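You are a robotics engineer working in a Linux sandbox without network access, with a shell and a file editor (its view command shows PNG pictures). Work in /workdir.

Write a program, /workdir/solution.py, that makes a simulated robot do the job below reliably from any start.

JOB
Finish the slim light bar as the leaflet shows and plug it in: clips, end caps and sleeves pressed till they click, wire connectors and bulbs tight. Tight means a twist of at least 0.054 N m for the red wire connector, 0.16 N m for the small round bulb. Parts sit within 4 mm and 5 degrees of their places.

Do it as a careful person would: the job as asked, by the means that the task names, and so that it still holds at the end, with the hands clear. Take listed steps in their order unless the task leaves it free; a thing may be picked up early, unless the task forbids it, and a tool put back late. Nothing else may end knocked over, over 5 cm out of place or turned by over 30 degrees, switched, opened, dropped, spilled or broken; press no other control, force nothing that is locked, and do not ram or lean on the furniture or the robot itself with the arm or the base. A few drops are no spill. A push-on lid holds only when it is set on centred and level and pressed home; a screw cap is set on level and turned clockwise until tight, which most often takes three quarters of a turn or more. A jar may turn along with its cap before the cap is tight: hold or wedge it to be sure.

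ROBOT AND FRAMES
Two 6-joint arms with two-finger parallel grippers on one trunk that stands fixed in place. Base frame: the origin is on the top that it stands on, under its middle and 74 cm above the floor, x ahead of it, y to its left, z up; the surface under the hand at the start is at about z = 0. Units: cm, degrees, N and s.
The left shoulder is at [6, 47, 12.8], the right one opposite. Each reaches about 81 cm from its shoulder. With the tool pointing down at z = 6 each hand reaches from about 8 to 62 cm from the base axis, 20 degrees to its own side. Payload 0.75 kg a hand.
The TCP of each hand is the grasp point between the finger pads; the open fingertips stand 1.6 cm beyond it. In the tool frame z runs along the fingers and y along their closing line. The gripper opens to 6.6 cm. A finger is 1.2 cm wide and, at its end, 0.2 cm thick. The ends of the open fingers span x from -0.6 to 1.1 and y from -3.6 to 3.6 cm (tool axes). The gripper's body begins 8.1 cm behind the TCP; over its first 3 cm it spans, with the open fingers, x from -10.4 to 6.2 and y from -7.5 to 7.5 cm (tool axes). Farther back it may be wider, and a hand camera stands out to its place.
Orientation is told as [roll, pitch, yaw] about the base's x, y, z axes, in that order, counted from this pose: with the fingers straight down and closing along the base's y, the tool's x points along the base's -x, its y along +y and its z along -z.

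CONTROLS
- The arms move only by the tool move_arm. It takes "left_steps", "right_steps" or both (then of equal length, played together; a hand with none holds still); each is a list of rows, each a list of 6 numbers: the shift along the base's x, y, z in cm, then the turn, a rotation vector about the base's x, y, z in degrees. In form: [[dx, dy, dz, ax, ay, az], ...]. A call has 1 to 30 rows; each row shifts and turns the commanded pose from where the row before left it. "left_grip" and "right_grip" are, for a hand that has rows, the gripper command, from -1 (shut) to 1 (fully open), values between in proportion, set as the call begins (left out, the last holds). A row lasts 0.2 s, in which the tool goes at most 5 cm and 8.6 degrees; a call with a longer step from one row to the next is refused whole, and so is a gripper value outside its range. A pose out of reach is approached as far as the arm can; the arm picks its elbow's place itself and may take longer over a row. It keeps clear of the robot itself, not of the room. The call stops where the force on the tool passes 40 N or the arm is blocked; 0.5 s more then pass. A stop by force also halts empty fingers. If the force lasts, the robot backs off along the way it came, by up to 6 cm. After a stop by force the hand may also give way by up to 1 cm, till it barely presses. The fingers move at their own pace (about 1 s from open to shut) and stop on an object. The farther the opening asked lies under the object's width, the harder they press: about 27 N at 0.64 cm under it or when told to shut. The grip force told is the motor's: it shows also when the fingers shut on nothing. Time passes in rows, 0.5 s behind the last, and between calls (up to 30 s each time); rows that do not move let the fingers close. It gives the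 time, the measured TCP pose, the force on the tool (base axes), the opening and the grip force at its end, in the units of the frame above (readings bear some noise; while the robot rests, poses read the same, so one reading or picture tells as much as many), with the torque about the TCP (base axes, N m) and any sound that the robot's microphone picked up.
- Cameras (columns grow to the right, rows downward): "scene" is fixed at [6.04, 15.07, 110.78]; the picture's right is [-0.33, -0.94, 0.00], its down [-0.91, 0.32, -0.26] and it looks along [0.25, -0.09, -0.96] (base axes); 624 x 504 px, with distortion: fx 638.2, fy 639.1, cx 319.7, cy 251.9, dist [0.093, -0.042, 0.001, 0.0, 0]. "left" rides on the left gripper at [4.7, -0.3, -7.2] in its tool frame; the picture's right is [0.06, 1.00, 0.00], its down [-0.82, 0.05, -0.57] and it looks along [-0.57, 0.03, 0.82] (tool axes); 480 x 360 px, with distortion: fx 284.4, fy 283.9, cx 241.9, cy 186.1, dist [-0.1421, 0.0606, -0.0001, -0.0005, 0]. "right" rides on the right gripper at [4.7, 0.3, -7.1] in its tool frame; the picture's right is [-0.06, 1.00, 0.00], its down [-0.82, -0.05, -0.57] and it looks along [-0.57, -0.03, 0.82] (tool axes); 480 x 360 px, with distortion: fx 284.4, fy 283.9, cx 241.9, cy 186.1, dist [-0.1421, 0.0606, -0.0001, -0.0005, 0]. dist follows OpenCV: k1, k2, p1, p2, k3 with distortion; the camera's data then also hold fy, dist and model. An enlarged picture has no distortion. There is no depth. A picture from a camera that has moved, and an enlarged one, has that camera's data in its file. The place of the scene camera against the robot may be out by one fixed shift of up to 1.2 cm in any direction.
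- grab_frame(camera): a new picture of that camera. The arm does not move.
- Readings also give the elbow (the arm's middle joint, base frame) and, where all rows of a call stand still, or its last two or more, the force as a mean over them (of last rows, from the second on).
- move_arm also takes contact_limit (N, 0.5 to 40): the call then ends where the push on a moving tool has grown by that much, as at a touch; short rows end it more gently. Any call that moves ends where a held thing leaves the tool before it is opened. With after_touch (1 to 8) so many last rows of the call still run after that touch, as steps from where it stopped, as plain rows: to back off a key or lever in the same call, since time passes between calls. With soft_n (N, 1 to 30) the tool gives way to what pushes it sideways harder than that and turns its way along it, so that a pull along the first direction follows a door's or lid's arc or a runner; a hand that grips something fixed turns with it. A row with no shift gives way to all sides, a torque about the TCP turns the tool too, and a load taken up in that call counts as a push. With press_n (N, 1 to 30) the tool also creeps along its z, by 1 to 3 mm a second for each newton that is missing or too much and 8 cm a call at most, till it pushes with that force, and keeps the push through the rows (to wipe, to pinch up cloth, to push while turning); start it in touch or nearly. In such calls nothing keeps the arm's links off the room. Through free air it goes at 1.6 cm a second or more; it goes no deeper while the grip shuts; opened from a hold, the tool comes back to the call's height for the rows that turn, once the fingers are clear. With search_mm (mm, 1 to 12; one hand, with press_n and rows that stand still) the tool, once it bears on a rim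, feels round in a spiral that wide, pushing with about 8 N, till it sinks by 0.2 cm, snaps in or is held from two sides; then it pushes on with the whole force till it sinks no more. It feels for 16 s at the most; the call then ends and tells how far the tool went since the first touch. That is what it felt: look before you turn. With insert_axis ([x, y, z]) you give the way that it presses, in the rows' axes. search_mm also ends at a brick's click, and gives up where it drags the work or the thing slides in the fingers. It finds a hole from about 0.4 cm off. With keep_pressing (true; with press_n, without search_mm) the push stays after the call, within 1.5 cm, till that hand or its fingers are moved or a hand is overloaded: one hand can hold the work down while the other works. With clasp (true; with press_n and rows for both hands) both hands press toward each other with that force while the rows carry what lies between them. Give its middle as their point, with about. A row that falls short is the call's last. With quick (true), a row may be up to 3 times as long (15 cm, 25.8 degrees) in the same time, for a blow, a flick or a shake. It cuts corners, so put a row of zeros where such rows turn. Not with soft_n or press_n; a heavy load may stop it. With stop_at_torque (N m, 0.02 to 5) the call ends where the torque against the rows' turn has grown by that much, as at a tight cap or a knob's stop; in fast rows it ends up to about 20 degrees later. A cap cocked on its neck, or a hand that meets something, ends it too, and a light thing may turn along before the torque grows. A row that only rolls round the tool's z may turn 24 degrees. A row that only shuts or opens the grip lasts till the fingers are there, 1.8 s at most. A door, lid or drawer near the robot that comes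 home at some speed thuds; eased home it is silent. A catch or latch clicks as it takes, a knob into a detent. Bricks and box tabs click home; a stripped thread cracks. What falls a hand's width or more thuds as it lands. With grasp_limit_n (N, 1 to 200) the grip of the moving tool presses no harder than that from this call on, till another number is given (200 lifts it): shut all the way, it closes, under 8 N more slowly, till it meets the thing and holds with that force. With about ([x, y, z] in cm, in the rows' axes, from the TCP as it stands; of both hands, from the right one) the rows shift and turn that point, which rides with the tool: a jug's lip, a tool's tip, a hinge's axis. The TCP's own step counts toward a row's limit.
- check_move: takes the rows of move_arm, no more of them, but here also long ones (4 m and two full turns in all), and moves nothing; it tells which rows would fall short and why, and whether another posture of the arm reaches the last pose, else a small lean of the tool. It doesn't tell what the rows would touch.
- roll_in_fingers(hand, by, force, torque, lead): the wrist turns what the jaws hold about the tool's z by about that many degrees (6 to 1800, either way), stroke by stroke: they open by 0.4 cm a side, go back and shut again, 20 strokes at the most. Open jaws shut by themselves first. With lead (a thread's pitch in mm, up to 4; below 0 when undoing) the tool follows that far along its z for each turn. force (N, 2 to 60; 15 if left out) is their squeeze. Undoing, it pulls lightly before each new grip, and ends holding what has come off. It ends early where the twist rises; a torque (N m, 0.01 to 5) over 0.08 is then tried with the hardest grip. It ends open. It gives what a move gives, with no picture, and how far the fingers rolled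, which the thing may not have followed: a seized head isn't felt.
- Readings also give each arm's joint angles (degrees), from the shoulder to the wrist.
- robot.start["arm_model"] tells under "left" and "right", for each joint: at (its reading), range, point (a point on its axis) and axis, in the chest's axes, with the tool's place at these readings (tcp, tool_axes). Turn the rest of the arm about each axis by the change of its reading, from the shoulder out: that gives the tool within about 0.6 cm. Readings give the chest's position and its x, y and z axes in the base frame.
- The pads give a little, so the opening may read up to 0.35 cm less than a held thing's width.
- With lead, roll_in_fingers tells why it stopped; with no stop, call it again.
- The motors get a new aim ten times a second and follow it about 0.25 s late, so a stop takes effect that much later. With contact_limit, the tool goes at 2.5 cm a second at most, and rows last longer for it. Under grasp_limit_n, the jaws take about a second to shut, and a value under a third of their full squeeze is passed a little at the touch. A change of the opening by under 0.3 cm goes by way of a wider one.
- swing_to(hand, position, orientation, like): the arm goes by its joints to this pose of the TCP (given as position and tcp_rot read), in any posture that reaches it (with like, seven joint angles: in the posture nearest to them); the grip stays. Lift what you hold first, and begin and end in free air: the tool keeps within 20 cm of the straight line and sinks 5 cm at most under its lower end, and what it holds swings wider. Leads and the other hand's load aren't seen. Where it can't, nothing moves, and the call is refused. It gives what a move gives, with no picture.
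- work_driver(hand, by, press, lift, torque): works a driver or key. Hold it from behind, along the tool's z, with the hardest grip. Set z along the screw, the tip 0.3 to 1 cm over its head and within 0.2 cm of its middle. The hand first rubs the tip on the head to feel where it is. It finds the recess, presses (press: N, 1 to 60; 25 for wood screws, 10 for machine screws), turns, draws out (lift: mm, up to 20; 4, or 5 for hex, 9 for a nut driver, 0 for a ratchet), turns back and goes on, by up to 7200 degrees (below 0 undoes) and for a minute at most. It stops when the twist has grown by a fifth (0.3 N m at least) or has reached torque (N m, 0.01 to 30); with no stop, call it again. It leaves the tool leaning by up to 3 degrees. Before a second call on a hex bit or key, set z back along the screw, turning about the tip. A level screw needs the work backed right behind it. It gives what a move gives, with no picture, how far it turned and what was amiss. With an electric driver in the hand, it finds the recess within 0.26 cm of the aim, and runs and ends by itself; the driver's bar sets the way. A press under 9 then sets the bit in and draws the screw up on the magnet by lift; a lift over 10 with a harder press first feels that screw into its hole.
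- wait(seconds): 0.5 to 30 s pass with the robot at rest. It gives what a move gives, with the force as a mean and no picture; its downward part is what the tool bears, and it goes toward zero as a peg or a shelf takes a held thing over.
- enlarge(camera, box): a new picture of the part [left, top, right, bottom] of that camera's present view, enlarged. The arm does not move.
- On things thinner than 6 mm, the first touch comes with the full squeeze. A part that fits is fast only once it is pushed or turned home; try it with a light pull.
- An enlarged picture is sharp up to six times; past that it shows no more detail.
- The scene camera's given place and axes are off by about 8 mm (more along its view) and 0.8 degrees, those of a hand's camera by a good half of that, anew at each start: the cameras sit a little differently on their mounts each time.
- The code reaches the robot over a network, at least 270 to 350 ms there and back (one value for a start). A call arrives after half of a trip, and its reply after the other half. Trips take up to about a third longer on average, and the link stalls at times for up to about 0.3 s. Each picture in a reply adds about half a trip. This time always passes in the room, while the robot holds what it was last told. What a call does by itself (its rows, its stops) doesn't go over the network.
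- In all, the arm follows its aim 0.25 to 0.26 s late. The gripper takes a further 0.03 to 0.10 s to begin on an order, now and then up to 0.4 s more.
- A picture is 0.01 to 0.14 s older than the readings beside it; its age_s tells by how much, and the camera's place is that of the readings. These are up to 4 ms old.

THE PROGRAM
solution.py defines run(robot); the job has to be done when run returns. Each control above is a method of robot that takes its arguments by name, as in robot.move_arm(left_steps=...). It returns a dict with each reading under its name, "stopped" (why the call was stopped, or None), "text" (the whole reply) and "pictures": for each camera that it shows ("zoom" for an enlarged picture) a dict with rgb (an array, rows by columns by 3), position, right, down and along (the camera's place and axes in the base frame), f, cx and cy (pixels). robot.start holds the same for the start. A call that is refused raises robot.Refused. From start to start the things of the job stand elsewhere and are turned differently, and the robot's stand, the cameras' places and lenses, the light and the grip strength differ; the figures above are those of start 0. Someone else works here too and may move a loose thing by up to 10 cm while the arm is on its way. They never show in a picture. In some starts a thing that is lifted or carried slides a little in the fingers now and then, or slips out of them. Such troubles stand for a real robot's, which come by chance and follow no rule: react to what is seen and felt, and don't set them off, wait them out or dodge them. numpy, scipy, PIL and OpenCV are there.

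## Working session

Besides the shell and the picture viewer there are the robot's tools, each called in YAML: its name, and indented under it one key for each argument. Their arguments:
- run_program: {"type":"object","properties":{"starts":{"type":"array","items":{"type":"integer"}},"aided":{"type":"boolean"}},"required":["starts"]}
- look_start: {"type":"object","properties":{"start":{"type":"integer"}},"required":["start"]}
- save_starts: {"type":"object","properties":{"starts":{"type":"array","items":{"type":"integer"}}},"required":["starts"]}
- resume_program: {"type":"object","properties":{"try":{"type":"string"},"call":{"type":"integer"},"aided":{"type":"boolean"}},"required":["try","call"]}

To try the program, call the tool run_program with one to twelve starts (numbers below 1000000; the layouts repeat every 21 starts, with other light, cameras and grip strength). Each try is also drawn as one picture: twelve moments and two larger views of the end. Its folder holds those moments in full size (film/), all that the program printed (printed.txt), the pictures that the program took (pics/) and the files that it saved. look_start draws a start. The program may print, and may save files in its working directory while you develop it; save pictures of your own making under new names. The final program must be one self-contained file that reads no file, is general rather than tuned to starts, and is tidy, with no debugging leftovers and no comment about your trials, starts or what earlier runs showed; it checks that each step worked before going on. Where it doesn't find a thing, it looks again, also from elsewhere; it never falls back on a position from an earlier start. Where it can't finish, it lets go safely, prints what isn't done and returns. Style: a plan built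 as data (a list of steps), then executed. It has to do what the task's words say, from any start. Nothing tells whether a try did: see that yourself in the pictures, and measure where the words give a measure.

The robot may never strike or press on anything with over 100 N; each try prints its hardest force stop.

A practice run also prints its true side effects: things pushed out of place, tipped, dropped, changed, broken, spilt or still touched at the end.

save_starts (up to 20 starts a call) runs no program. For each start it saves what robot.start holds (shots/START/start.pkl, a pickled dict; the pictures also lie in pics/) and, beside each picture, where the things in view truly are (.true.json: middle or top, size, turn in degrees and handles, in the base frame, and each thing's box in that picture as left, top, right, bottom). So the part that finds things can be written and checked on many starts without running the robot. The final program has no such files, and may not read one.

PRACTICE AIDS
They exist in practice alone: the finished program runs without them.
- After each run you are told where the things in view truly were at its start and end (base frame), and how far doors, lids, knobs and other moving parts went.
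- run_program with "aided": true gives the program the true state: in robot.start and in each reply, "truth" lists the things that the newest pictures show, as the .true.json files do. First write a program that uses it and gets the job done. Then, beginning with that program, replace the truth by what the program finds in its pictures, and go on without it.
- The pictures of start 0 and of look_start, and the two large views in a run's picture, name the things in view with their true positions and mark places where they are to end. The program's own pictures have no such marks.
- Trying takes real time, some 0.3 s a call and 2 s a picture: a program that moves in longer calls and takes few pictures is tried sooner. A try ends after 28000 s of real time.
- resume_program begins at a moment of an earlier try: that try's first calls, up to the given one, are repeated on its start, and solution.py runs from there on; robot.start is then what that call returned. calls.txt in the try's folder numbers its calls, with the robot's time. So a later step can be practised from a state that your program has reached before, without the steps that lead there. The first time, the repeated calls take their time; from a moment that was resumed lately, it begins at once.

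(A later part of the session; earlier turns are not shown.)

View /workdir/runs/070_start78/film.png

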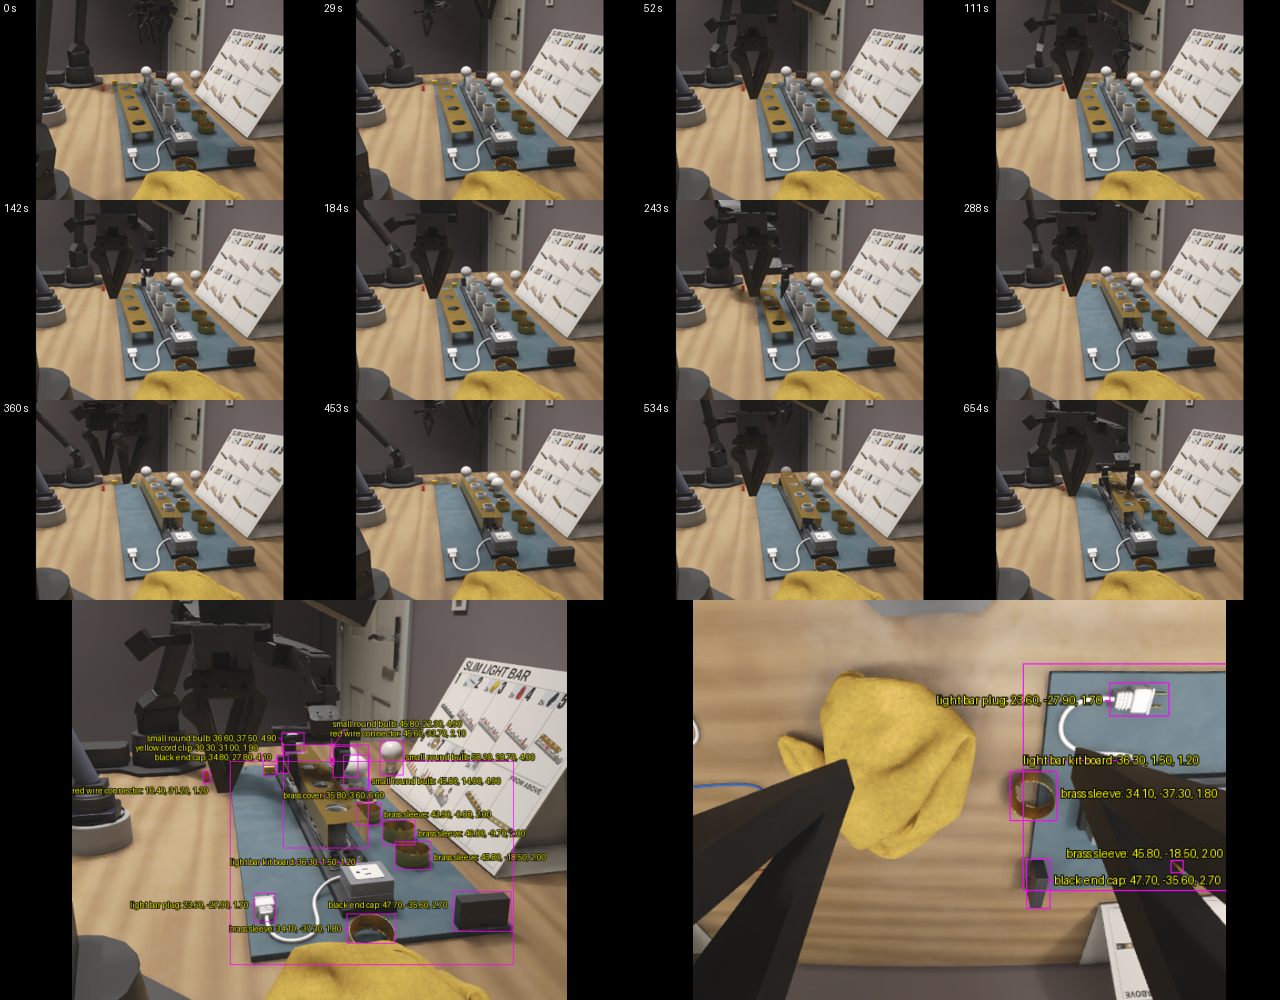

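```bash
cd /workdir; sed -n '221,$p' runs/070_start78/log.txt | grep -v -E " bar |stock" | cut -c1-190 | head -70; grep -n "def pick" -A32 solution.py; grep "seek all" runs/070_start81/log.txt | cut -c1-260
```

```text
169 453s route cover [-0.24  0.04  4.5 ] L0(2)
171 474s    follow [-0.04  0.    0.03 -0.17  0.18 -0.17] [-0.2  1.5  0.3]
172 480s    follow [-0.23 -0.19 -0.07 -0.27  0.09 -0.  ] [ 11.4 -17.2   5.4]
173 480s    sight 0.85 [-0.03 -0.01  0.02 -0.05 -0.02 -0.04] true-est [-0.03  0.07 -0.02] yaw 90.0/-180.0 tilt 5.0/3.9
174 483s    follow [ 0.07  0.06  0.15 -0.15 -0.07 -0.04] [-1.9  2.4 -2.9]
175 483s    sight 0.86 [ 0.01  0.06  0.01 -0.09  0.07 -0.01] true-est [-0.04  0.   -0.03] yaw 90.0/-180.0 tilt 5.0/4.0
176 487s    follow [-0.04  0.08  0.13  0.1   0.25  0.31] [-1.   3.3 -1.9]
177 490s    follow [-0.01  0.01 -0.13 -0.09  0.02  0.09] [  9.2 -12.9   0.5]
178 492s    gripped 5.78 29.9 [-0.01  0.   -0.14 -0.2  -0.07  0.1 ]
179 494s    follow [ 0.04  0.35 -1.8   1.31  0.56 -0.18] [  3.4  -1.1 -16.9]
180 494s    feel narrow 0.56 wide 0.88 [-0.35 -0.    1.17  0.13 -1.15 -0.1 ]
180 494s    feel 0.88/97/0.0 [-0.36 -0.    1.17  0.14 -1.13 -0.11] true-est [-0.02 -0.01 -0.03] yaw 90.0/-179.9 tilt 5.0/4.8
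180 494s poise 0.2 [  0.     0.     2.09   0.     0.   180.  ]
181 497s       >> move_arm {'stopped': 'stopped in row 3 (left hand): the force on the tool passed its limit at 42 N (the readings are from after the stop); the commanded pose is now the mea
181 497s TROUBLE the left arm did not finish a move: stopped in row 3 (left hand): the force on the tool passed its limit at 42 N (the readings are from after the stop); the commanded pose i
182 498s poise 0.3 [  -0.39    0.08    2.74   -6.19   -0.91 -179.87]
183 502s    follow [-0.12  0.06 -0.65  0.75  0.71 -0.19] [-0.5  1.3  0.8]
184 502s    feel narrow 0.68 wide 0.87 [ 0.16 -0.02  0.36  0.07  3.53  0.01]
184 502s    feel 0.87/139/0.1 [ 0.16 -0.02  0.36  0.02  3.52  0.01] true-est [-0.02 -0.03 -0.06] yaw 90.0/179.9 tilt 6.0/5.9
185 505s    follow [-0.22  0.02  0.23 -0.38  0.06 -0.2 ] [ 4.5 -6.   8.5]
186 505s    feel narrow 0.47 wide 0.82 [ 0.27 -0.04 -0.    0.6   4.35 -0.13]
186 505s    feel 0.82/149/0.1 [ 0.27 -0.04 -0.    0.7   4.35 -0.13] true-est [-0.01 -0.03 -0.06] yaw 90.0/179.9 tilt 6.0/5.8
187 509s    follow [-0.23 -0.04  0.79 -0.45  0.07 -0.09] [-9.4 12.2  9. ]
188 509s    feel narrow 0.57 wide 0.83 [ 0.18 -0.04 -0.05  0.54  3.96  0.05]
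188 509s    feel 0.83/138/0.1 [ 0.17 -0.04 -0.04  0.6   3.95  0.04] true-est [ 0.03 -0.01 -0.05] yaw 90.0/179.9 tilt 6.0/5.4
189 514s    put down [-0.16 -0.27  1.25 -1.33 -0.47 -0.14] true-est [-0.06  0.23  0.02] yaw 90.0/179.8 tilt 7.0/4.0
191 518s    follow [ 0.17  0.21 -1.33  0.87  0.37  0.2 ] [-1.7  2.5 -2.7]
193 521s    follow [ 0.15  0.08 -0.68  0.46  0.09  0.02] [-1.3  2.9 -5.7]
195 530s    follow [ 0.26 -0.17 -0.16  0.5   0.44 -0.24] [ 5.4 -3.   3.4]
197 534s    follow [ 0.06  0.11  0.06  0.15 -0.    0.12] [-1.   1.  -3.8]
199 538s    follow [-0.06  0.17  0.06  0.03  0.18 -0.17] [ -6.4   5.4 -10. ]
202 547s    follow [ 0.04 -0.05  0.08  0.02 -0.16  0.26] [-0.8  0.3 -2.8]
204 551s    follow [-0.06  0.02 -0.04  0.18  0.26 -0.14] [-5.3  4.1 -8.7]
206 555s    follow [ 0.19 -0.14 -0.07  0.1   0.22 -0.25] [ 1.7 -1.5 -0.5]
209 566s    follow [-0.06  0.1   0.05  0.47  0.45  0.02] [ 4.1 -1.   2.1]
210 571s    follow [ 0.    0.05 -0.06 -0.11  0.36 -0.16] [ 0.9  0.1 -1.4]
212 575s    follow [ 0.02  0.06 -0.12 -0.16  0.06 -0.18] [4.4 2.7 2.5]
214 578s    follow [-0.07 -0.07  0.05  0.22  0.09 -0.1 ] [ 0.2  0.7 -1.7]
217 588s    follow [0.14 0.13 0.04 0.1  0.16 0.11] [3.8 4.1 3.3]
219 592s    follow [-0.06  0.06 -0.05 -0.08  0.01  0.04] [3.6 3.6 1.2]
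221 595s    follow [ 0.07 -0.08  0.03 -0.01  0.02 -0.11] [0.9 1.3 0.4]
222 595s route cover [-0.44 -0.13  4.53] L0(2)
224 617s    follow [-0.04 -0.05  0.03  0.2   0.43  0.17] [4.1 2.2 3.9]
225 623s    follow [-0.2  -0.07  0.06 -0.07  0.01  0.03] [-1.4  1.  -2.9]
226 623s    sight 0.50 [-0.32 -0.95  0.03 -0.18  0.01  1.21] true-est [0.16 1.16 1.24] yaw 90.0/-179.0 tilt 8.0/4.1
227 626s    follow [-0.14  0.16  0.19 -0.08  0.1   0.12] [-10.6  16.2  -5.1]
228 626s    sight 0.41 [ 0.23  0.86  0.69 -1.17  4.19 -3.42] true-est [-0.21  0.27  0.56] yaw 90.0/177.4 tilt 8.0/8.3
229 631s    follow [-0.12 -0.15 -0.03  0.1   0.17 -0.26] [-5.1  7.7 -3.3]
230 634s    follow [ 0.12 -0.05 -0.05 -0.29  0.1  -0.03] [  9.1 -13.6   2.6]
231 636s    gripped 5.78 29.7 [-0.21 -0.17 -0.13 -0.16  0.29 -0.24]
232 638s       >> move_arm {'heard': 'pop'}
232 638s    follow [-0.02  0.06 -0.68  0.55  0.27  0.36] [ 6.2 -7.1 -3.7]
233 638s    feel narrow 0.78 wide 0.78 [ 0.33 -0.04 -0.56  0.37  5.78 -2.44]
233 638s    feel 0.78/144/5.7 [ 0.33 -0.04 -0.56  0.28  5.78 -2.42] true-est [ 0.04  0.01 -0.  ] yaw 90.0/-179.8 tilt 8.0/8.8
233 638s poise 2.3 [  0.     0.     2.09   0.     0.   180.  ]
234 643s    follow [ 0.02 -0.03 -0.1   0.31  0.04 -0.06] [ 6.8 -8.3 -1.3]
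235 643s    feel 0.80/149/0.1 [-0.    0.   -0.   -0.07 -0.03 -0.04] true-est [-0.01  0.04 -0.06] yaw 90.0/-180.0 tilt 1.0/0.2
236 646s    follow [-0.06  0.07  0.04  0.03  0.04 -0.07] [-4.7  6.8 -6.2]
237 646s    feel 0.80/149/0.3 [-0.01  0.01 -0.   -0.27 -0.06  0.06] true-est [0.01 0.01 0.01] yaw 90.0/179.9 tilt 1.0/0.2
238 649s    follow [-0.04  0.07  0.08 -0.03 -0.09 -0.07] [-6.5  9.8 -6.7]
239 649s    feel 0.79/145/0.2 [ 0.    0.01 -0.   -0.19  0.01  0.04] true-est [ 0.02  0.05 -0.01] yaw 90.0/179.9 tilt 1.0/0.4
239 649s poised [-0.01  0.05  4.22 -0.05 -0.36 -0.09] [-56.1   34.46  66.53  -1.07  72.49  41.1 ]
241 653s    feel 0.78/145/0.2 [-0.    0.01 -0.   -0.22 -0.04  0.04] true-est [-0.    0.08 -0.02] yaw 90.0/180.0 tilt 0.0/0.4
241 653s set on [ 0.02  0.02  2.73  0.01 -0.41 -0.02] true-est [-0.    0.08 -0.02] yaw 90.0/180.0 tilt 0.0/0.4
241 653s END real 781
1593:    def pick(self, arm, part, grasp, slack=0.45):
1594-        """Lifts a loose part, which may turn out narrower than the grasp by the slack."""
1595-        arm.shunned.append(part.frame @ grasp.frame)  # till this has worked
1596-        self.travel(arm, within_reach(arm, backed(part.frame @ grasp.frame, 8)), Arm.OPEN)
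1597-        self.sight(arm, part)
1598-        top = carry(part.frame, part.kind.points)[:, 2].max()
1599-        tool = part.frame @ grasp.frame
1600-        above = (top + 0.9 - carry(tool, FINGER[:4])[:, 2].min()) / -tool[2, 2]
1601-        arm.follow(arm.line(backed(tool, above)))
1602-        self.sight(arm, part)
1603-        tool = part.frame @ grasp.frame
1604-        part.state = "lost"  # till the fingers have it
1605-        arm.follow(arm.line(backed(tool, above - 0.5), 0.2), gap=grasp.opening)
1606-        arm.follow(arm.line(tool, 0.5))
1607-        arm.grip(0)
1608-        if not -slack < arm.gap - grasp.width < 0.25:
1609-            raise Trouble(f"the fingers missed the {part.kind.name}")
1610-        hold = inverse(arm.tool) @ part.frame
1611-        arm.part, arm.hold, arm.clearness = part, shifted(hold, -carry(hold, part.kind.middle)[1] * Y), 1
1612-        part.state, arm.taken = "held", arm.tool
1613-        arm.follow(arm.line(shifted(arm.tool, 3 * Z)))
1614-
1615-    def draw_out(self, part):
1616-        """Takes a part that no proper grasp reaches as if it were round, and leaves it on a clear spot."""
1617-        relief, points = Relief(self.table.model([part])), carry(part.frame, part.kind.points) - part.middle
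1618-        width = min(2 * np.linalg.norm(points[:, :2], axis=1).max(), 5.8)
1619-        lump = replace(part.kind, turns=0, grips=[(UPRIGHT, 0.3 * Z, width, 0.9)])
1620-        ends = [(Stop(relief, spins(lump, pose(spot - points[:, 2].min() * Z))), None)
1621-                for spot in self.stations(part.kind, relief)]
1622-        plan = best_carry(self.arms, lump, Stop(relief, spins(lump, pose(part.middle))), ends)
1623-        if not plan.arm or part.kind is PLUG:
1624-            raise Trouble(f"no way was found to take the {part.kind.name}")
1625-        arm, end = plan.arm, plan.end @ plan.grasp.frame
131 345s seek all [(array([-0.03, -0.03,  5.92]), np.float64(0.75)), (array([-0.03, -0.03,  5.9 ]), np.float64(0.7)), (array([-0.32, -0.14,  7.01]), np.float64(0.37)), (array([-0.55,  0.14,  3.88]), np.float64(0.31)), (array([-0.55, -0.42,  3.9 ]), np.float64(
```

```bash
cd /workdir/dev; python3 strip.py; python3 -m py_compile ../solution.py; diff bak9/solution.py ../solution.py; mkdir -p bak10; cp [0-9]*.py ../solution.py bak10/; grep -n -E "LOG|SHOW|BEGIN|open\(|truth|pickle" ../solution.py
```

```text
unused arg eye hides
unused arg margin hides
unused arg eye edges
undefined []
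1990 lines; long: []
1831a1832
>         self.seek(COVER)  # if it has left the fingers, it may lie in their way
1959a1961,1962
>             if step.kind is COVER and not trouble:
>                 self.unheard = 0  # till it was home, it may have kept the fingers from an end cap
```

run_program:
  starts: [420,442,465,487,511,534]

```text
start 420: the program ran to its end; ended at 1646 s after 709 calls; force stops 0; side effects: none; picture: runs/071_start420/film.png
truly, at the start (base frame, cm): brass cover middle [22.2, 0.8, 2.2], turned 91.0 degrees; yellow cord clip middle [18.5, 34.2, 1.0], turned 158.0 degrees; red wire connector middle [15.9, 13.4, 1.2], turned -175.0 degrees; black end cap middle [42.7, 33.4, 2.7], turned 101.0 degrees; yellow cord clip middle [30.3, 26.0, 1.9], turned -90.0 degrees; red wire connector middle [29.8, 23.0, 2.1], turned 94.0 degrees; black end cap middle [50.4, -37.6, 2.7], turned 65.0 degrees; brass sleeve middle [48.2, -7.4, 2.0], turned -109.0 degrees; small round bulb middle [43.3, 40.5, 4.0], turned -109.0 degrees; brass sleeve middle [45.8, -15.2, 2.0], turned -90.0 degrees; small round bulb middle [48.0, 23.2, 4.9], turned -160.0 degrees; brass sleeve middle [45.8, -23.5, 2.0], turned -90.0 degrees; small round bulb middle [46.7, 14.3, 4.9], turned 106.0 degrees; brass sleeve middle [45.8, -31.8, 2.0], turned -90.0 degrees; small round bulb middle [49.2, 5.2, 4.9], turned -11.0 degrees; light bar plug middle [23.6, -32.9, 1.7], turned 180.0 degrees
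truly, at the end (base frame, cm): brass cover middle [35.7, -1.5, 3.9], turned 90.0 degrees; black end cap middle [35.8, 22.7, 4.1], turned 90.0 degrees; black end cap middle [35.8, -25.6, 4.1], turned 90.0 degrees; brass sleeve middle [35.8, 4.3, 6.9], turned -94.0 degrees; small round bulb middle [35.8, 4.3, 9.4], turned -139.0 degrees; brass sleeve middle [35.8, -7.2, 6.9], turned -75.0 degrees; small round bulb middle [35.8, -7.2, 9.4], turned 170.0 degrees; brass sleeve middle [35.8, 15.8, 6.9], turned -138.0 degrees; small round bulb middle [35.8, 15.8, 9.4], turned 93.0 degrees; brass sleeve middle [35.8, -18.7, 6.9], turned -46.0 degrees; small round bulb middle [35.8, -18.7, 9.4], turned -24.0 degrees; light bar plug middle [36.2, -33.3, 6.0], turned 90.0 degrees; light bar cord middle [34.8, -33.4, 7.2]; slim light bar middle [35.8, -5.9, 4.4], turned -90.0 degrees; light bar kit board middle [36.3, -3.5, 1.2], turned -90.0 degrees; yellow t-shirt middle [30.0, -57.8, 3.5], its own corners (two of the hem, then the upper outer ends) [[27.4, -53.6, 0.1], [31.1, -57.6, 0.1], [27.3, -69.1, 0.1], [26.4, -60.8, 0.1]], the middle of its top edge [27.9, -61.0, 5.8], 16% lying open
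Tight: the connector at 12 cm along the bar, at 0.17 N m.
Tight: the connector at -12 cm along the bar, at 0.11 N m.
Tight: the bulb at -17 cm along the bar, at 0.29 N m.
Tight: the bulb at -6 cm along the bar, at 0.56 N m.
Tight: the bulb at 6 cm along the bar, at 0.50 N m.
Tight: the bulb at 17 cm along the bar, at 0.33 N m.
The light bar is assembled and plugged in.

start 442: the program ran to its end; ended at 1720 s after 751 calls; force stops 0; side effects: none; picture: runs/071_start442/film.png
truly, at the start (base frame, cm): brass cover middle [22.0, 0.2, 2.7], turned -89.0 degrees; red wire connector middle [3.5, 34.0, 1.2], turned -35.0 degrees; black end cap middle [39.2, 33.7, 1.8], turned -32.0 degrees; yellow cord clip middle [29.0, 26.7, 1.9], turned 134.0 degrees; red wire connector middle [38.4, 1.1, 2.1], turned 79.0 degrees; black end cap middle [43.2, -50.5, 0.8], turned -92.0 degrees; brass sleeve middle [40.8, -11.9, 2.0], turned -90.0 degrees; small round bulb middle [53.4, 22.1, 4.0], turned -179.0 degrees; brass sleeve middle [40.8, -20.2, 2.0], turned -90.0 degrees; small round bulb middle [38.5, 24.5, 4.9], turned -117.0 degrees; brass sleeve middle [40.8, -28.5, 2.0], turned -90.0 degrees; small round bulb middle [44.6, 4.6, 4.9], turned -70.0 degrees; brass sleeve middle [40.8, -36.8, 2.0], turned -90.0 degrees; small round bulb middle [40.8, -4.3, 4.9], turned -90.0 degrees; light bar plug middle [18.6, -37.9, 1.7], turned 180.0 degrees; light bar kit board middle [31.3, -8.5, 1.2], turned -90.0 degrees
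truly, at the end (base frame, cm): brass cover middle [30.8, -6.7, 3.9], turned -90.0 degrees; black end cap middle [30.7, 17.6, 4.1], turned -90.0 degrees; black end cap middle [30.7, -30.7, 4.1], turned -90.0 degrees; brass sleeve middle [30.7, -23.8, 6.9], turned -104.0 degrees; small round bulb middle [30.7, -0.8, 9.4], turned 151.0 degrees; brass sleeve middle [30.7, -0.8, 6.9], turned -61.0 degrees; small round bulb middle [30.7, 10.7, 9.4], turned -147.0 degrees; brass sleeve middle [30.7, -12.3, 6.9], turned -76.0 degrees; small round bulb middle [30.7, -12.3, 9.4], turned -85.0 degrees; brass sleeve middle [30.7, 10.7, 6.9], turned -59.0 degrees; small round bulb middle [30.7, -23.8, 9.4], turned -90.0 degrees; light bar plug middle [31.1, -38.3, 6.0], turned 90.0 degrees; light bar cord middle [29.3, -38.3, 7.5]; slim light bar middle [30.7, -10.9, 4.4], turned -90.0 degrees; light bar kit board middle [31.3, -8.5, 1.2], turned -90.0 degrees
Mishap: the clip is not where it was.
Tight: the connector at 12 cm along the bar, at 0.12 N m.
Tight: the connector at -12 cm along the bar, at 0.13 N m.
Tight: the bulb at -17 cm along the bar, at 0.51 N m.
Tight: the bulb at -6 cm along the bar, at 0.26 N m.
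Tight: the bulb at 6 cm along the bar, at 0.52 N m.
Tight: the bulb at 17 cm along the bar, at 0.54 N m.
Mishap: the plug is not where it was.
The light bar is assembled and plugged in.

start 465: the program ran to its end; ended at 1573 s after 682 calls; force stops 0; side effects: none; picture: runs/071_start465/film.png
truly, at the start (base frame, cm): brass cover middle [25.8, 8.5, 2.7], turned -90.0 degrees; yellow cord clip middle [28.6, 53.3, 1.0], turned -31.0 degrees; red wire connector middle [26.6, 47.6, 1.2], turned -62.0 degrees; black end cap middle [36.4, 39.5, 2.7], turned 103.0 degrees; yellow cord clip middle [30.3, 36.0, 1.9], turned -90.0 degrees; red wire connector middle [15.0, 20.9, 1.2], turned 117.0 degrees; brass sleeve middle [45.8, 3.1, 2.0], turned -90.0 degrees; small round bulb middle [45.8, 35.6, 4.9], turned -90.0 degrees; brass sleeve middle [45.8, -5.2, 2.0], turned -90.0 degrees; small round bulb middle [54.9, 36.3, 4.0], turned -164.0 degrees; brass sleeve middle [45.8, -13.5, 2.0], turned -90.0 degrees; small round bulb middle [15.1, 27.9, 4.0], turned 49.0 degrees; brass sleeve middle [45.2, -24.8, 2.0], turned -24.0 degrees; small round bulb middle [45.8, 10.7, 4.9], turned -90.0 degrees; light bar plug middle [23.6, -22.9, 1.7], turned 180.0 degrees; light bar cord middle [29.2, -24.4, 1.6]
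truly, at the end (base frame, cm): brass cover middle [35.8, 8.6, 3.9], turned -90.0 degrees; black end cap middle [35.8, 32.7, 4.1], turned 90.0 degrees; black end cap middle [35.8, -15.6, 4.1], turned -90.0 degrees; brass sleeve middle [35.8, 25.8, 6.9], turned 135.0 degrees; small round bulb middle [35.8, -8.7, 9.4], turned -152.0 degrees; brass sleeve middle [35.8, 14.3, 6.9], turned -166.0 degrees; small round bulb middle [35.8, 14.3, 9.4], turned 165.0 degrees; brass sleeve middle [35.8, -8.7, 6.9], turned -75.0 degrees; small round bulb middle [35.8, 25.8, 9.4], turned 110.0 degrees; brass sleeve middle [35.8, 2.8, 6.9], turned 4.0 degrees; small round bulb middle [35.8, 2.8, 9.4], turned -105.0 degrees; light bar plug middle [36.1, -23.3, 6.0], turned 90.0 degrees; light bar cord middle [34.5, -23.4, 7.3]; yellow t-shirt middle [30.0, -47.8, 3.5], its own corners (two of the hem, then the upper outer ends) [[27.3, -43.6, 0.1], [31.0, -47.6, 0.1], [27.3, -59.1, 0.1], [26.4, -50.8, 0.1]], the middle of its top edge [27.9, -51.0, 5.8], 16% lying open; light bar kit board middle [36.3, 6.5, 1.2], turned -90.0 degrees; slim light bar middle [35.8, 4.1, 4.4], turned -90.0 degrees
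Tight: the connector at 12 cm along the bar, at 0.16 N m.
Tight: the connector at -12 cm along the bar, at 0.19 N m.
Mishap: the sleeve is not where it was.
Tight: the bulb at -17 cm along the bar, at 0.27 N m.
Tight: the bulb at -6 cm along the bar, at 0.55 N m.
Tight: the bulb at 6 cm along the bar, at 0.53 N m.
Tight: the bulb at 17 cm along the bar, at 0.34 N m.
The light bar is assembled and plugged in.

start 487: the program ran to its end; ended at 1620 s after 712 calls; force stops 0; side effects: none; picture: runs/071_start487/film.png
truly, at the start (base frame, cm): brass cover middle [25.8, -1.5, 2.7], turned -90.0 degrees; yellow cord clip middle [16.2, 32.8, 1.0], turned -11.0 degrees; red wire connector middle [8.6, 14.9, 1.2], turned -116.0 degrees; black end cap middle [36.5, 44.4, 1.8], turned -88.0 degrees; yellow cord clip middle [33.6, 33.8, 1.9], turned -152.0 degrees; red wire connector middle [50.0, 38.7, 1.2], turned 43.0 degrees; black end cap middle [52.1, -42.5, 1.8], turned -86.0 degrees; brass sleeve middle [47.8, -6.8, 2.0], turned -3.0 degrees; small round bulb middle [45.8, 25.6, 4.9], turned -90.0 degrees; brass sleeve middle [45.8, -15.2, 2.0], turned -90.0 degrees; small round bulb middle [60.9, 38.5, 4.0], turned 52.0 degrees; brass sleeve middle [45.8, -23.5, 2.0], turned -90.0 degrees; small round bulb middle [63.8, 23.1, 4.0], turned 41.0 degrees; brass sleeve middle [45.8, -31.8, 2.0], turned -90.0 degrees; small round bulb middle [45.4, 13.7, 4.9], turned 159.0 degrees; light bar plug middle [23.6, -32.9, 1.7], turned 180.0 degrees
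truly, at the end (base frame, cm): brass cover middle [35.8, -1.4, 3.9], turned -90.0 degrees; black end cap middle [35.7, 22.7, 4.1], turned -90.0 degrees; black end cap middle [35.8, -25.6, 4.1], turned -90.0 degrees; brass sleeve middle [35.7, 4.3, 6.9], turned 12.0 degrees; small round bulb middle [35.8, -18.7, 9.4], turned -164.0 degrees; brass sleeve middle [35.7, -7.2, 6.9], turned -90.0 degrees; small round bulb middle [35.7, 4.3, 9.4], turned -7.0 degrees; brass sleeve middle [35.7, 15.8, 6.9], turned -15.0 degrees; small round bulb middle [35.7, 15.8, 9.4], turned 13.0 degrees; brass sleeve middle [35.8, -18.7, 6.9], turned -60.0 degrees; small round bulb middle [35.7, -7.2, 9.4], turned 132.0 degrees; light bar plug middle [36.2, -33.3, 6.0], turned 91.0 degrees; light bar cord middle [34.6, -33.4, 6.8]; slim light bar middle [35.7, -5.9, 4.4], turned -90.0 degrees; light bar kit board middle [36.3, -3.5, 1.2], turned -90.0 degrees; yellow t-shirt middle [30.0, -57.8, 3.5], its own corners (two of the hem, then the upper outer ends) [[27.4, -53.6, 0.1], [31.1, -57.6, 0.1], [27.3, -69.1, 0.1], [26.4, -60.8, 0.1]], the middle of its top edge [27.9, -61.0, 5.8], 16% lying open
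Tight: the connector at 12 cm along the bar, at 0.10 N m.
Tight: the connector at -12 cm along the bar, at 0.21 N m.
Tight: the bulb at -17 cm along the bar, at 0.26 N m.
Tight: the bulb at -6 cm along the bar, at 0.29 N m.
Tight: the bulb at 6 cm along the bar, at 0.33 N m.
Tight: the bulb at 17 cm along the bar, at 0.29 N m.
The light bar is assembled and plugged in.

start 511: the program ran to its end; ended at 1913 s after 833 calls; force stops 6, the hardest at 46 N; side effects: none; picture: runs/071_start511/film.png
truly, at the start (base frame, cm): brass cover middle [22.2, 4.9, 2.7], turned 80.0 degrees; yellow cord clip middle [19.6, 43.9, 1.0], turned 25.0 degrees; red wire connector middle [15.4, 33.4, 1.2], turned 5.0 degrees; black end cap middle [50.4, 41.6, 2.7], turned 165.0 degrees; yellow cord clip middle [30.3, 36.0, 1.9], turned -90.0 degrees; red wire connector middle [42.0, 31.2, 2.1], turned 176.0 degrees; black end cap middle [19.4, -23.9, 1.8], turned -172.0 degrees; brass sleeve middle [48.6, 2.0, 2.0], turned -123.0 degrees; small round bulb middle [36.9, 39.8, 4.9], turned 159.0 degrees; brass sleeve middle [47.8, -6.3, 2.0], turned 139.0 degrees; small round bulb middle [21.5, 51.4, 4.0], turned -89.0 degrees; brass sleeve middle [46.4, -24.2, 2.0], turned -80.0 degrees; small round bulb middle [56.1, 33.2, 4.0], turned -97.0 degrees; brass sleeve middle [34.9, -30.7, 2.0], turned 102.0 degrees; small round bulb middle [45.8, 10.7, 4.9], turned -90.0 degrees; light bar plug middle [23.6, -22.9, 1.7], turned 180.0 degrees
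truly, at the end (base frame, cm): brass cover middle [35.7, 8.5, 3.9], turned 90.0 degrees; black end cap middle [35.8, 32.7, 4.1], turned 90.0 degrees; black end cap middle [35.8, -15.6, 4.1], turned -92.0 degrees; brass sleeve middle [35.8, 14.3, 6.9], turned 86.0 degrees; small round bulb middle [35.8, 2.8, 9.4], turned 128.0 degrees; brass sleeve middle [35.8, 2.8, 6.9], turned 154.0 degrees; small round bulb middle [35.8, 25.8, 9.4], turned 47.0 degrees; brass sleeve middle [35.8, 25.8, 6.9], turned -125.0 degrees; small round bulb middle [35.8, 14.3, 9.4], turned -67.0 degrees; brass sleeve middle [35.8, -8.7, 6.9], turned 102.0 degrees; small round bulb middle [35.8, -8.7, 9.4], turned -118.0 degrees; light bar plug middle [36.2, -23.3, 6.0], turned 90.0 degrees; light bar cord middle [34.8, -23.4, 7.3]; yellow t-shirt middle [30.0, -47.8, 3.5], its own corners (two of the hem, then the upper outer ends) [[27.3, -43.6, 0.1], [31.0, -47.6, 0.1], [27.3, -59.1, 0.1], [26.4, -50.8, 0.1]], the middle of its top edge [27.9, -51.0, 5.8], 16% lying open; light bar kit board middle [36.3, 6.5, 1.2], turned -90.0 degrees; slim light bar middle [35.8, 4.2, 4.4], turned -90.0 degrees
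Mishap: the clip did not go home.
Tight: the connector at 12 cm along the bar, at 0.23 N m.
Tight: the connector at -12 cm along the bar, at 0.22 N m.
Tight: the bulb at -17 cm along the bar, at 0.32 N m.
Tight: the bulb at -6 cm along the bar, at 0.58 N m.
Tight: the bulb at 6 cm along the bar, at 0.60 N m.
Tight: the bulb at 17 cm along the bar, at 0.34 N m.
The light bar is assembled and plugged in.

start 534: the program ran to its end; ended at 1873 s after 819 calls; force stops 3, the hardest at 51 N; side effects: none; picture: runs/071_start534/film.png
truly, at the start (base frame, cm): brass cover middle [25.8, -1.5, 2.7], turned -90.0 degrees; yellow cord clip middle [13.6, 32.9, 1.0], turned 14.0 degrees; red wire connector middle [19.5, 28.9, 1.2], turned -91.0 degrees; black end cap middle [44.5, 37.6, 0.8], turned -55.0 degrees; yellow cord clip middle [30.3, 26.0, 1.9], turned -90.0 degrees; red wire connector middle [27.6, 30.9, 2.1], turned 127.0 degrees; black end cap middle [45.9, -44.8, 1.2], turned 45.0 degrees; brass sleeve middle [45.8, -6.9, 2.0], turned -90.0 degrees; small round bulb middle [49.9, 24.7, 4.9], turned 163.0 degrees; brass sleeve middle [43.9, -14.1, 2.0], turned -166.0 degrees; small round bulb middle [35.3, 33.1, 4.9], turned -7.0 degrees; brass sleeve middle [46.4, -24.4, 2.0], turned 115.0 degrees; small round bulb middle [47.2, 13.7, 4.9], turned 60.0 degrees; brass sleeve middle [45.8, -31.8, 2.0], turned -90.0 degrees; small round bulb middle [45.8, 0.7, 4.9], turned -90.0 degrees; light bar plug middle [23.6, -32.9, 1.7], turned 180.0 degrees
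truly, at the end (base frame, cm): brass cover middle [35.8, -1.6, 3.9], turned -90.0 degrees; black end cap middle [35.8, 22.5, 4.1], turned 90.0 degrees; black end cap middle [35.7, -25.8, 4.1], turned -91.0 degrees; brass sleeve middle [35.8, -18.9, 6.9], turned -105.0 degrees; small round bulb middle [35.8, -7.4, 9.4], turned 134.0 degrees; brass sleeve middle [35.8, -7.4, 6.9], turned -150.0 degrees; small round bulb middle [35.8, 15.6, 9.4], turned -22.0 degrees; brass sleeve middle [35.8, 15.6, 6.9], turned 160.0 degrees; small round bulb middle [35.8, 4.1, 9.4], turned 45.0 degrees; brass sleeve middle [35.8, 4.1, 6.9], turned -75.0 degrees; small round bulb middle [35.8, -18.9, 9.4], turned -104.0 degrees; light bar plug middle [36.1, -33.4, 6.0], turned 90.0 degrees; light bar cord middle [34.5, -33.6, 6.8]; slim light bar middle [35.8, -6.0, 4.4], turned -90.0 degrees; light bar kit board middle [36.3, -3.5, 1.2], turned -90.0 degrees
Tight: the connector at 12 cm along the bar, at 0.18 N m.
Mishap: the connector lies badly in the fingers.
Mishap: the connector is not where it was.
Tight: the connector at -12 cm along the bar, at 0.15 N m.
Tight: the bulb at -17 cm along the bar, at 0.25 N m.
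Tight: the bulb at -6 cm along the bar, at 0.41 N m.
Tight: the bulb at 6 cm along the bar, at 0.40 N m.
Tight: the bulb at 17 cm along the bar, at 0.48 N m.
The light bar is assembled and plugged in.
```

run_program:
  starts: [561,583,605,627]

```text
start 561: the program ran to its end; ended at 1582 s after 695 calls; force stops 0; side effects: none; picture: runs/072_start561/film.png
truly, at the start (base frame, cm): brass cover middle [26.0, 0.5, 2.7], turned 92.0 degrees; yellow cord clip middle [21.8, 37.1, 1.9], turned -96.0 degrees; red wire connector middle [16.5, 31.2, 1.2], turned 136.0 degrees; black end cap middle [46.1, 48.5, 1.8], turned -127.0 degrees; yellow cord clip middle [30.3, 31.0, 1.9], turned -90.0 degrees; red wire connector middle [45.6, 33.7, 2.1], turned -6.0 degrees; black end cap middle [47.7, -35.6, 2.7], turned -92.0 degrees; brass sleeve middle [43.9, -0.8, 2.0], turned -179.0 degrees; small round bulb middle [36.6, 37.5, 4.9], turned 158.0 degrees; brass sleeve middle [46.8, -9.7, 2.0], turned 64.0 degrees; small round bulb middle [45.8, 22.3, 4.9], turned -90.0 degrees; brass sleeve middle [45.8, -18.5, 2.0], turned -90.0 degrees; small round bulb middle [45.8, 14.0, 4.9], turned -90.0 degrees; brass sleeve middle [34.1, -37.3, 1.8], turned 59.0 degrees; small round bulb middle [58.2, 28.7, 4.0], turned 77.0 degrees; light bar cord middle [29.2, -29.4, 1.6]
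truly, at the end (base frame, cm): brass cover middle [35.7, 3.6, 3.9], turned 90.0 degrees; black end cap middle [35.7, 27.7, 4.1], turned -90.0 degrees; black end cap middle [35.7, -20.6, 4.1], turned -90.0 degrees; brass sleeve middle [35.7, 20.8, 6.9], turned 151.0 degrees; small round bulb middle [35.7, 9.3, 9.4], turned 128.0 degrees; brass sleeve middle [35.7, -2.2, 6.9], turned 72.0 degrees; small round bulb middle [35.7, -2.2, 9.4], turned -121.0 degrees; brass sleeve middle [35.7, 9.3, 6.9], turned -30.0 degrees; small round bulb middle [35.7, 20.8, 9.4], turned -88.0 degrees; brass sleeve middle [35.7, -13.7, 6.9], turned 12.0 degrees; small round bulb middle [35.7, -13.7, 9.4], turned 32.0 degrees; light bar plug middle [36.1, -28.3, 6.0], turned 90.0 degrees; light bar cord middle [34.6, -28.5, 6.6]; slim light bar middle [35.7, -0.9, 4.4], turned -90.0 degrees; yellow t-shirt middle [30.0, -52.8, 3.5], its own corners (two of the hem, then the upper outer ends) [[27.3, -48.6, 0.1], [31.0, -52.6, 0.1], [27.3, -64.1, 0.1], [26.4, -55.8, 0.1]], the middle of its top edge [27.9, -56.0, 5.8], 16% lying open; light bar kit board middle [36.3, 1.5, 1.2], turned -90.0 degrees
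Tight: the connector at 12 cm along the bar, at 0.12 N m.
Tight: the connector at -12 cm along the bar, at 0.11 N m.
Mishap: the sleeve lies badly in the fingers.
Tight: the bulb at -17 cm along the bar, at 0.41 N m.
Tight: the bulb at -6 cm along the bar, at 0.50 N m.
Tight: the bulb at 6 cm along the bar, at 0.45 N m.
Tight: the bulb at 17 cm along the bar, at 0.35 N m.
The light bar is assembled and plugged in.

start 583: the program ran to its end; ended at 1668 s after 745 calls; force stops 0; side effects: none; picture: runs/072_start583/film.png
truly, at the start (base frame, cm): brass cover middle [25.8, -1.5, 2.7], turned -90.0 degrees; yellow cord clip middle [18.7, 25.8, 0.7], turned 71.0 degrees; red wire connector middle [16.5, 7.9, 1.2], turned 60.0 degrees; black end cap middle [38.5, 35.9, 2.4], turned 27.0 degrees; yellow cord clip middle [30.3, 26.0, 1.9], turned -90.0 degrees; red wire connector middle [23.6, 38.9, 1.2], turned -110.0 degrees; black end cap middle [51.2, -48.1, 1.8], turned -86.0 degrees; brass sleeve middle [45.8, -6.9, 2.0], turned -90.0 degrees; small round bulb middle [47.5, 37.9, 2.4], turned -4.0 degrees; brass sleeve middle [45.8, -15.2, 2.0], turned -90.0 degrees; small round bulb middle [59.0, 31.7, 4.0], turned 135.0 degrees; brass sleeve middle [45.8, -23.5, 2.0], turned -90.0 degrees; small round bulb middle [45.8, 9.0, 4.9], turned -90.0 degrees; brass sleeve middle [40.5, -42.7, 1.7], turned -27.0 degrees; small round bulb middle [45.8, 0.7, 4.9], turned -90.0 degrees; light bar plug middle [23.6, -32.9, 1.7], turned 180.0 degrees
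truly, at the end (base frame, cm): brass cover middle [35.8, -1.4, 3.9], turned -90.0 degrees; black end cap middle [35.7, 22.6, 4.1], turned 90.0 degrees; black end cap middle [35.7, -25.7, 4.1], turned 90.0 degrees; brass sleeve middle [35.7, -7.3, 6.9], turned -89.0 degrees; small round bulb middle [35.7, 15.7, 9.4], turned -158.0 degrees; brass sleeve middle [35.7, 4.2, 6.9], turned -75.0 degrees; small round bulb middle [35.7, 4.2, 9.4], turned 77.0 degrees; brass sleeve middle [35.7, 15.7, 6.9], turned -168.0 degrees; small round bulb middle [35.7, -7.3, 9.4], turned -115.0 degrees; brass sleeve middle [35.7, -18.8, 6.9], turned -72.0 degrees; small round bulb middle [35.7, -18.8, 9.4], turned -103.0 degrees; light bar plug middle [36.0, -33.3, 6.0], turned 90.0 degrees; light bar cord middle [34.5, -33.4, 7.2]; slim light bar middle [35.7, -5.9, 4.4], turned -90.0 degrees; light bar kit board middle [36.2, -3.5, 1.2], turned -90.0 degrees; yellow t-shirt middle [30.0, -57.8, 3.5], its own corners (two of the hem, then the upper outer ends) [[27.3, -53.6, 0.1], [31.0, -57.6, 0.1], [27.3, -69.1, 0.1], [26.4, -60.8, 0.1]], the middle of its top edge [27.9, -61.0, 5.8], 16% lying open
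Mishap: the connector is not where it was.
Tight: the connector at 12 cm along the bar, at 0.20 N m.
Tight: the connector at -12 cm along the bar, at 0.19 N m.
Tight: the bulb at -17 cm along the bar, at 0.27 N m.
Tight: the bulb at -6 cm along the bar, at 0.28 N m.
Tight: the bulb at 6 cm along the bar, at 0.33 N m.
Tight: the bulb at 17 cm along the bar, at 0.28 N m.
The light bar is assembled and plugged in.

start 605: the program ran to its end; ended at 2249 s after 1035 calls; force stops 2, the hardest at 45 N; side effects: none; picture: runs/072_start605/film.png
truly, at the start (base frame, cm): brass cover middle [25.8, -6.5, 2.7], turned -90.0 degrees; yellow cord clip middle [23.0, 22.9, 1.9], turned -90.0 degrees; red wire connector middle [17.5, -7.0, 1.2], turned -97.0 degrees; black end cap middle [44.2, 17.7, 2.7], turned -88.0 degrees; yellow cord clip middle [30.3, 21.0, 1.9], turned -90.0 degrees; red wire connector middle [37.2, 30.3, 1.2], turned 92.0 degrees; black end cap middle [58.0, -50.1, 1.8], turned 149.0 degrees; brass sleeve middle [45.8, -11.9, 2.0], turned -90.0 degrees; small round bulb middle [37.2, 36.0, 4.0], turned 94.0 degrees; brass sleeve middle [45.8, -20.2, 2.0], turned -90.0 degrees; small round bulb middle [58.4, 28.2, 4.0], turned -123.0 degrees; brass sleeve middle [45.8, -28.5, 2.0], turned -90.0 degrees; small round bulb middle [48.7, 6.1, 4.9], turned -70.0 degrees; brass sleeve middle [47.3, -50.9, 1.1], turned 152.0 degrees; small round bulb middle [45.8, -4.3, 4.9], turned -90.0 degrees; light bar plug middle [23.6, -37.9, 1.7], turned 180.0 degrees
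truly, at the end (base frame, cm): brass cover middle [35.8, -6.4, 3.9], turned -90.0 degrees; black end cap middle [35.8, 17.7, 4.1], turned -90.0 degrees; black end cap middle [35.8, -30.6, 4.1], turned -90.0 degrees; brass sleeve middle [35.8, -23.7, 6.9], turned -105.0 degrees; small round bulb middle [35.8, 10.8, 9.4], turned 49.0 degrees; brass sleeve middle [35.8, -0.7, 6.9], turned -64.0 degrees; small round bulb middle [35.8, -0.7, 9.4], turned -167.0 degrees; brass sleeve middle [35.8, -12.2, 6.9], turned -76.0 degrees; small round bulb middle [35.8, -12.2, 9.4], turned -85.0 degrees; brass sleeve middle [35.8, 10.8, 6.9], turned -118.0 degrees; small round bulb middle [35.8, -23.7, 9.4], turned -103.0 degrees; light bar plug middle [36.2, -38.2, 6.0], turned 90.0 degrees; light bar cord middle [34.5, -38.2, 7.1]; slim light bar middle [35.8, -10.8, 4.4], turned -90.0 degrees; light bar kit board middle [36.3, -8.5, 1.2], turned -90.0 degrees
Mishap: the clip did not go home.
Tight: the connector at 12 cm along the bar, at 0.07 N m.
Tight: the connector at -12 cm along the bar, at 0.20 N m.
Mishap: the sleeve does not stay latched.
Tight: the bulb at -17 cm along the bar, at 0.32 N m.
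Tight: the bulb at -6 cm along the bar, at 0.48 N m.
Tight: the bulb at 6 cm along the bar, at 0.30 N m.
Tight: the bulb at 17 cm along the bar, at 0.32 N m.
Mishap: the right arm did not finish a move: right hand out of reach, approached as far as the arm can.
Mishap: the right arm did not finish a move: right hand out of reach, approached as far as the arm can.
Mishap: the plug is not where it was.
The light bar is assembled and plugged in.

start 627: the program ran to its end; ended at 1643 s after 736 calls; force stops 0; side effects: none; picture: runs/072_start627/film.png
truly, at the start (base frame, cm): brass cover middle [19.9, -2.3, 2.6], turned 71.0 degrees; yellow cord clip middle [22.4, 27.5, 1.9], turned -121.0 degrees; red wire connector middle [13.6, 30.3, 1.2], turned 128.0 degrees; black end cap middle [37.7, 32.5, 2.7], turned 98.0 degrees; yellow cord clip middle [32.4, 27.7, 1.9], turned -176.0 degrees; red wire connector middle [57.8, 24.2, 1.2], turned -114.0 degrees; black end cap middle [53.1, -32.9, 2.4], turned -106.0 degrees; brass sleeve middle [45.8, -6.9, 2.0], turned -90.0 degrees; small round bulb middle [27.6, 41.1, 4.0], turned -42.0 degrees; brass sleeve middle [45.8, -15.2, 2.0], turned -90.0 degrees; small round bulb middle [49.6, 32.6, 4.9], turned 171.0 degrees; brass sleeve middle [45.8, -23.5, 2.0], turned -90.0 degrees; small round bulb middle [45.8, 9.0, 4.9], turned -90.0 degrees; brass sleeve middle [45.8, -31.8, 2.0], turned -90.0 degrees; small round bulb middle [45.8, 0.7, 4.9], turned -90.0 degrees; light bar plug middle [23.6, -32.9, 1.7], turned 180.0 degrees
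truly, at the end (base frame, cm): brass cover middle [35.7, -1.5, 3.9], turned 90.0 degrees; black end cap middle [35.8, 22.7, 4.1], turned 90.0 degrees; black end cap middle [35.8, -25.6, 4.1], turned 90.0 degrees; brass sleeve middle [35.8, -18.7, 6.9], turned -38.0 degrees; small round bulb middle [35.8, 15.8, 9.4], turned -40.0 degrees; brass sleeve middle [35.8, -7.2, 6.9], turned -90.0 degrees; small round bulb middle [35.8, 4.3, 9.4], turned 112.0 degrees; brass sleeve middle [35.8, 15.8, 6.9], turned -31.0 degrees; small round bulb middle [35.8, -7.2, 9.4], turned -119.0 degrees; brass sleeve middle [35.8, 4.3, 6.9], turned -75.0 degrees; small round bulb middle [35.8, -18.7, 9.4], turned -90.0 degrees; light bar plug middle [36.2, -33.3, 6.0], turned -90.0 degrees; light bar cord middle [35.6, -30.8, 6.0]; slim light bar middle [35.8, -5.9, 4.4], turned -90.0 degrees; light bar kit board middle [36.3, -3.5, 1.2], turned -90.0 degrees
Tight: the connector at 12 cm along the bar, at 0.09 N m.
Tight: the connector at -12 cm along the bar, at 0.16 N m.
Mishap: the sleeve is not where it was.
Tight: the bulb at -17 cm along the bar, at 0.46 N m.
Tight: the bulb at -6 cm along the bar, at 0.29 N m.
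Tight: the bulb at 6 cm along the bar, at 0.28 N m.
Tight: the bulb at 17 cm along the bar, at 0.29 N m.
The light bar is assembled and plugged in.
```

```bash
cd /workdir; cmp solution.py dev/bak10/solution.py && cmp solution.py runs/072_start627/solution.py && echo same
```

```text
same
```

View /workdir/runs/072_start627/film.png

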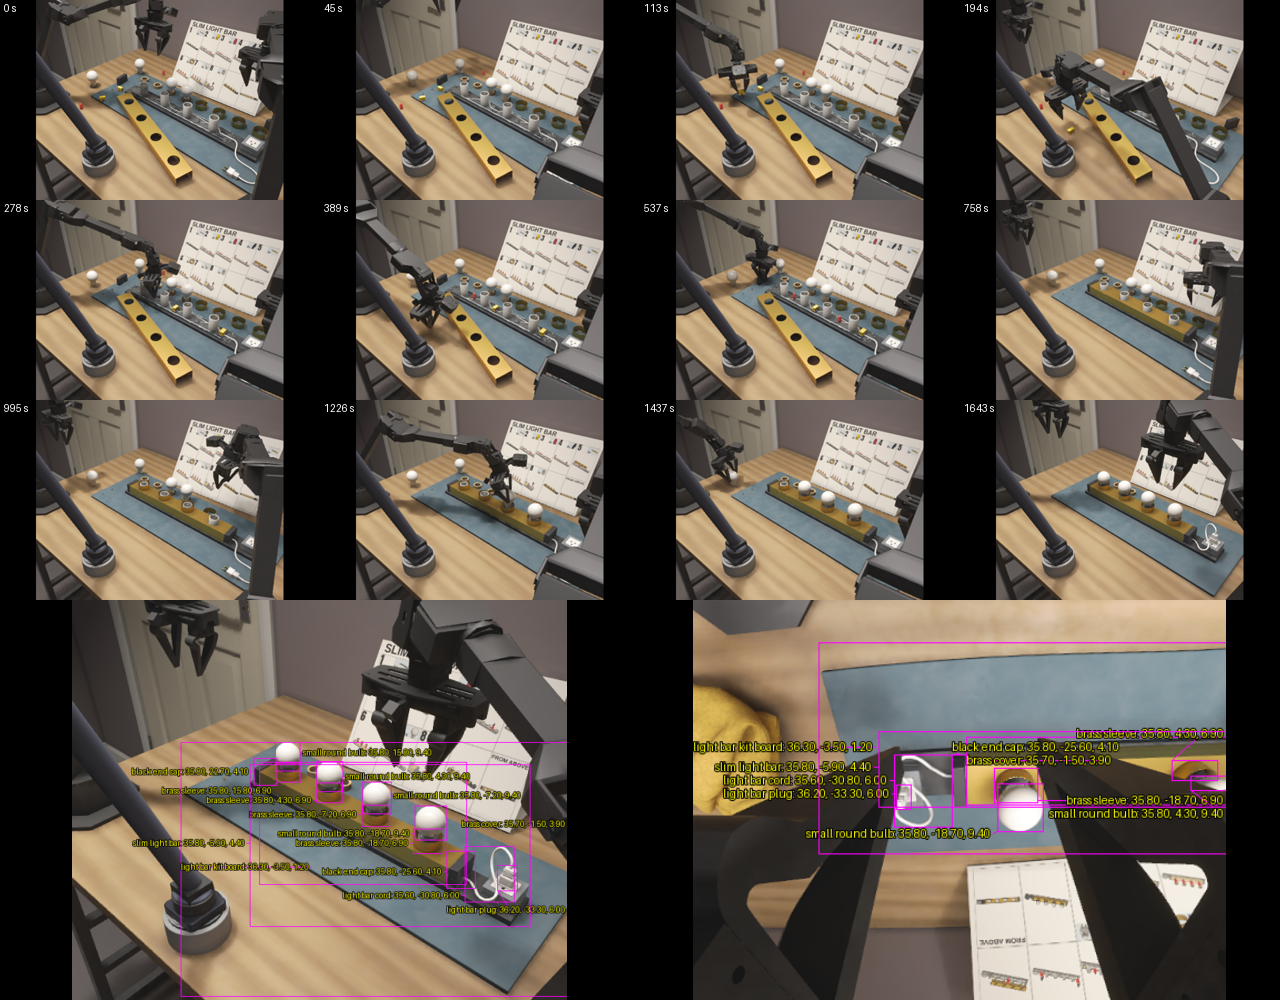

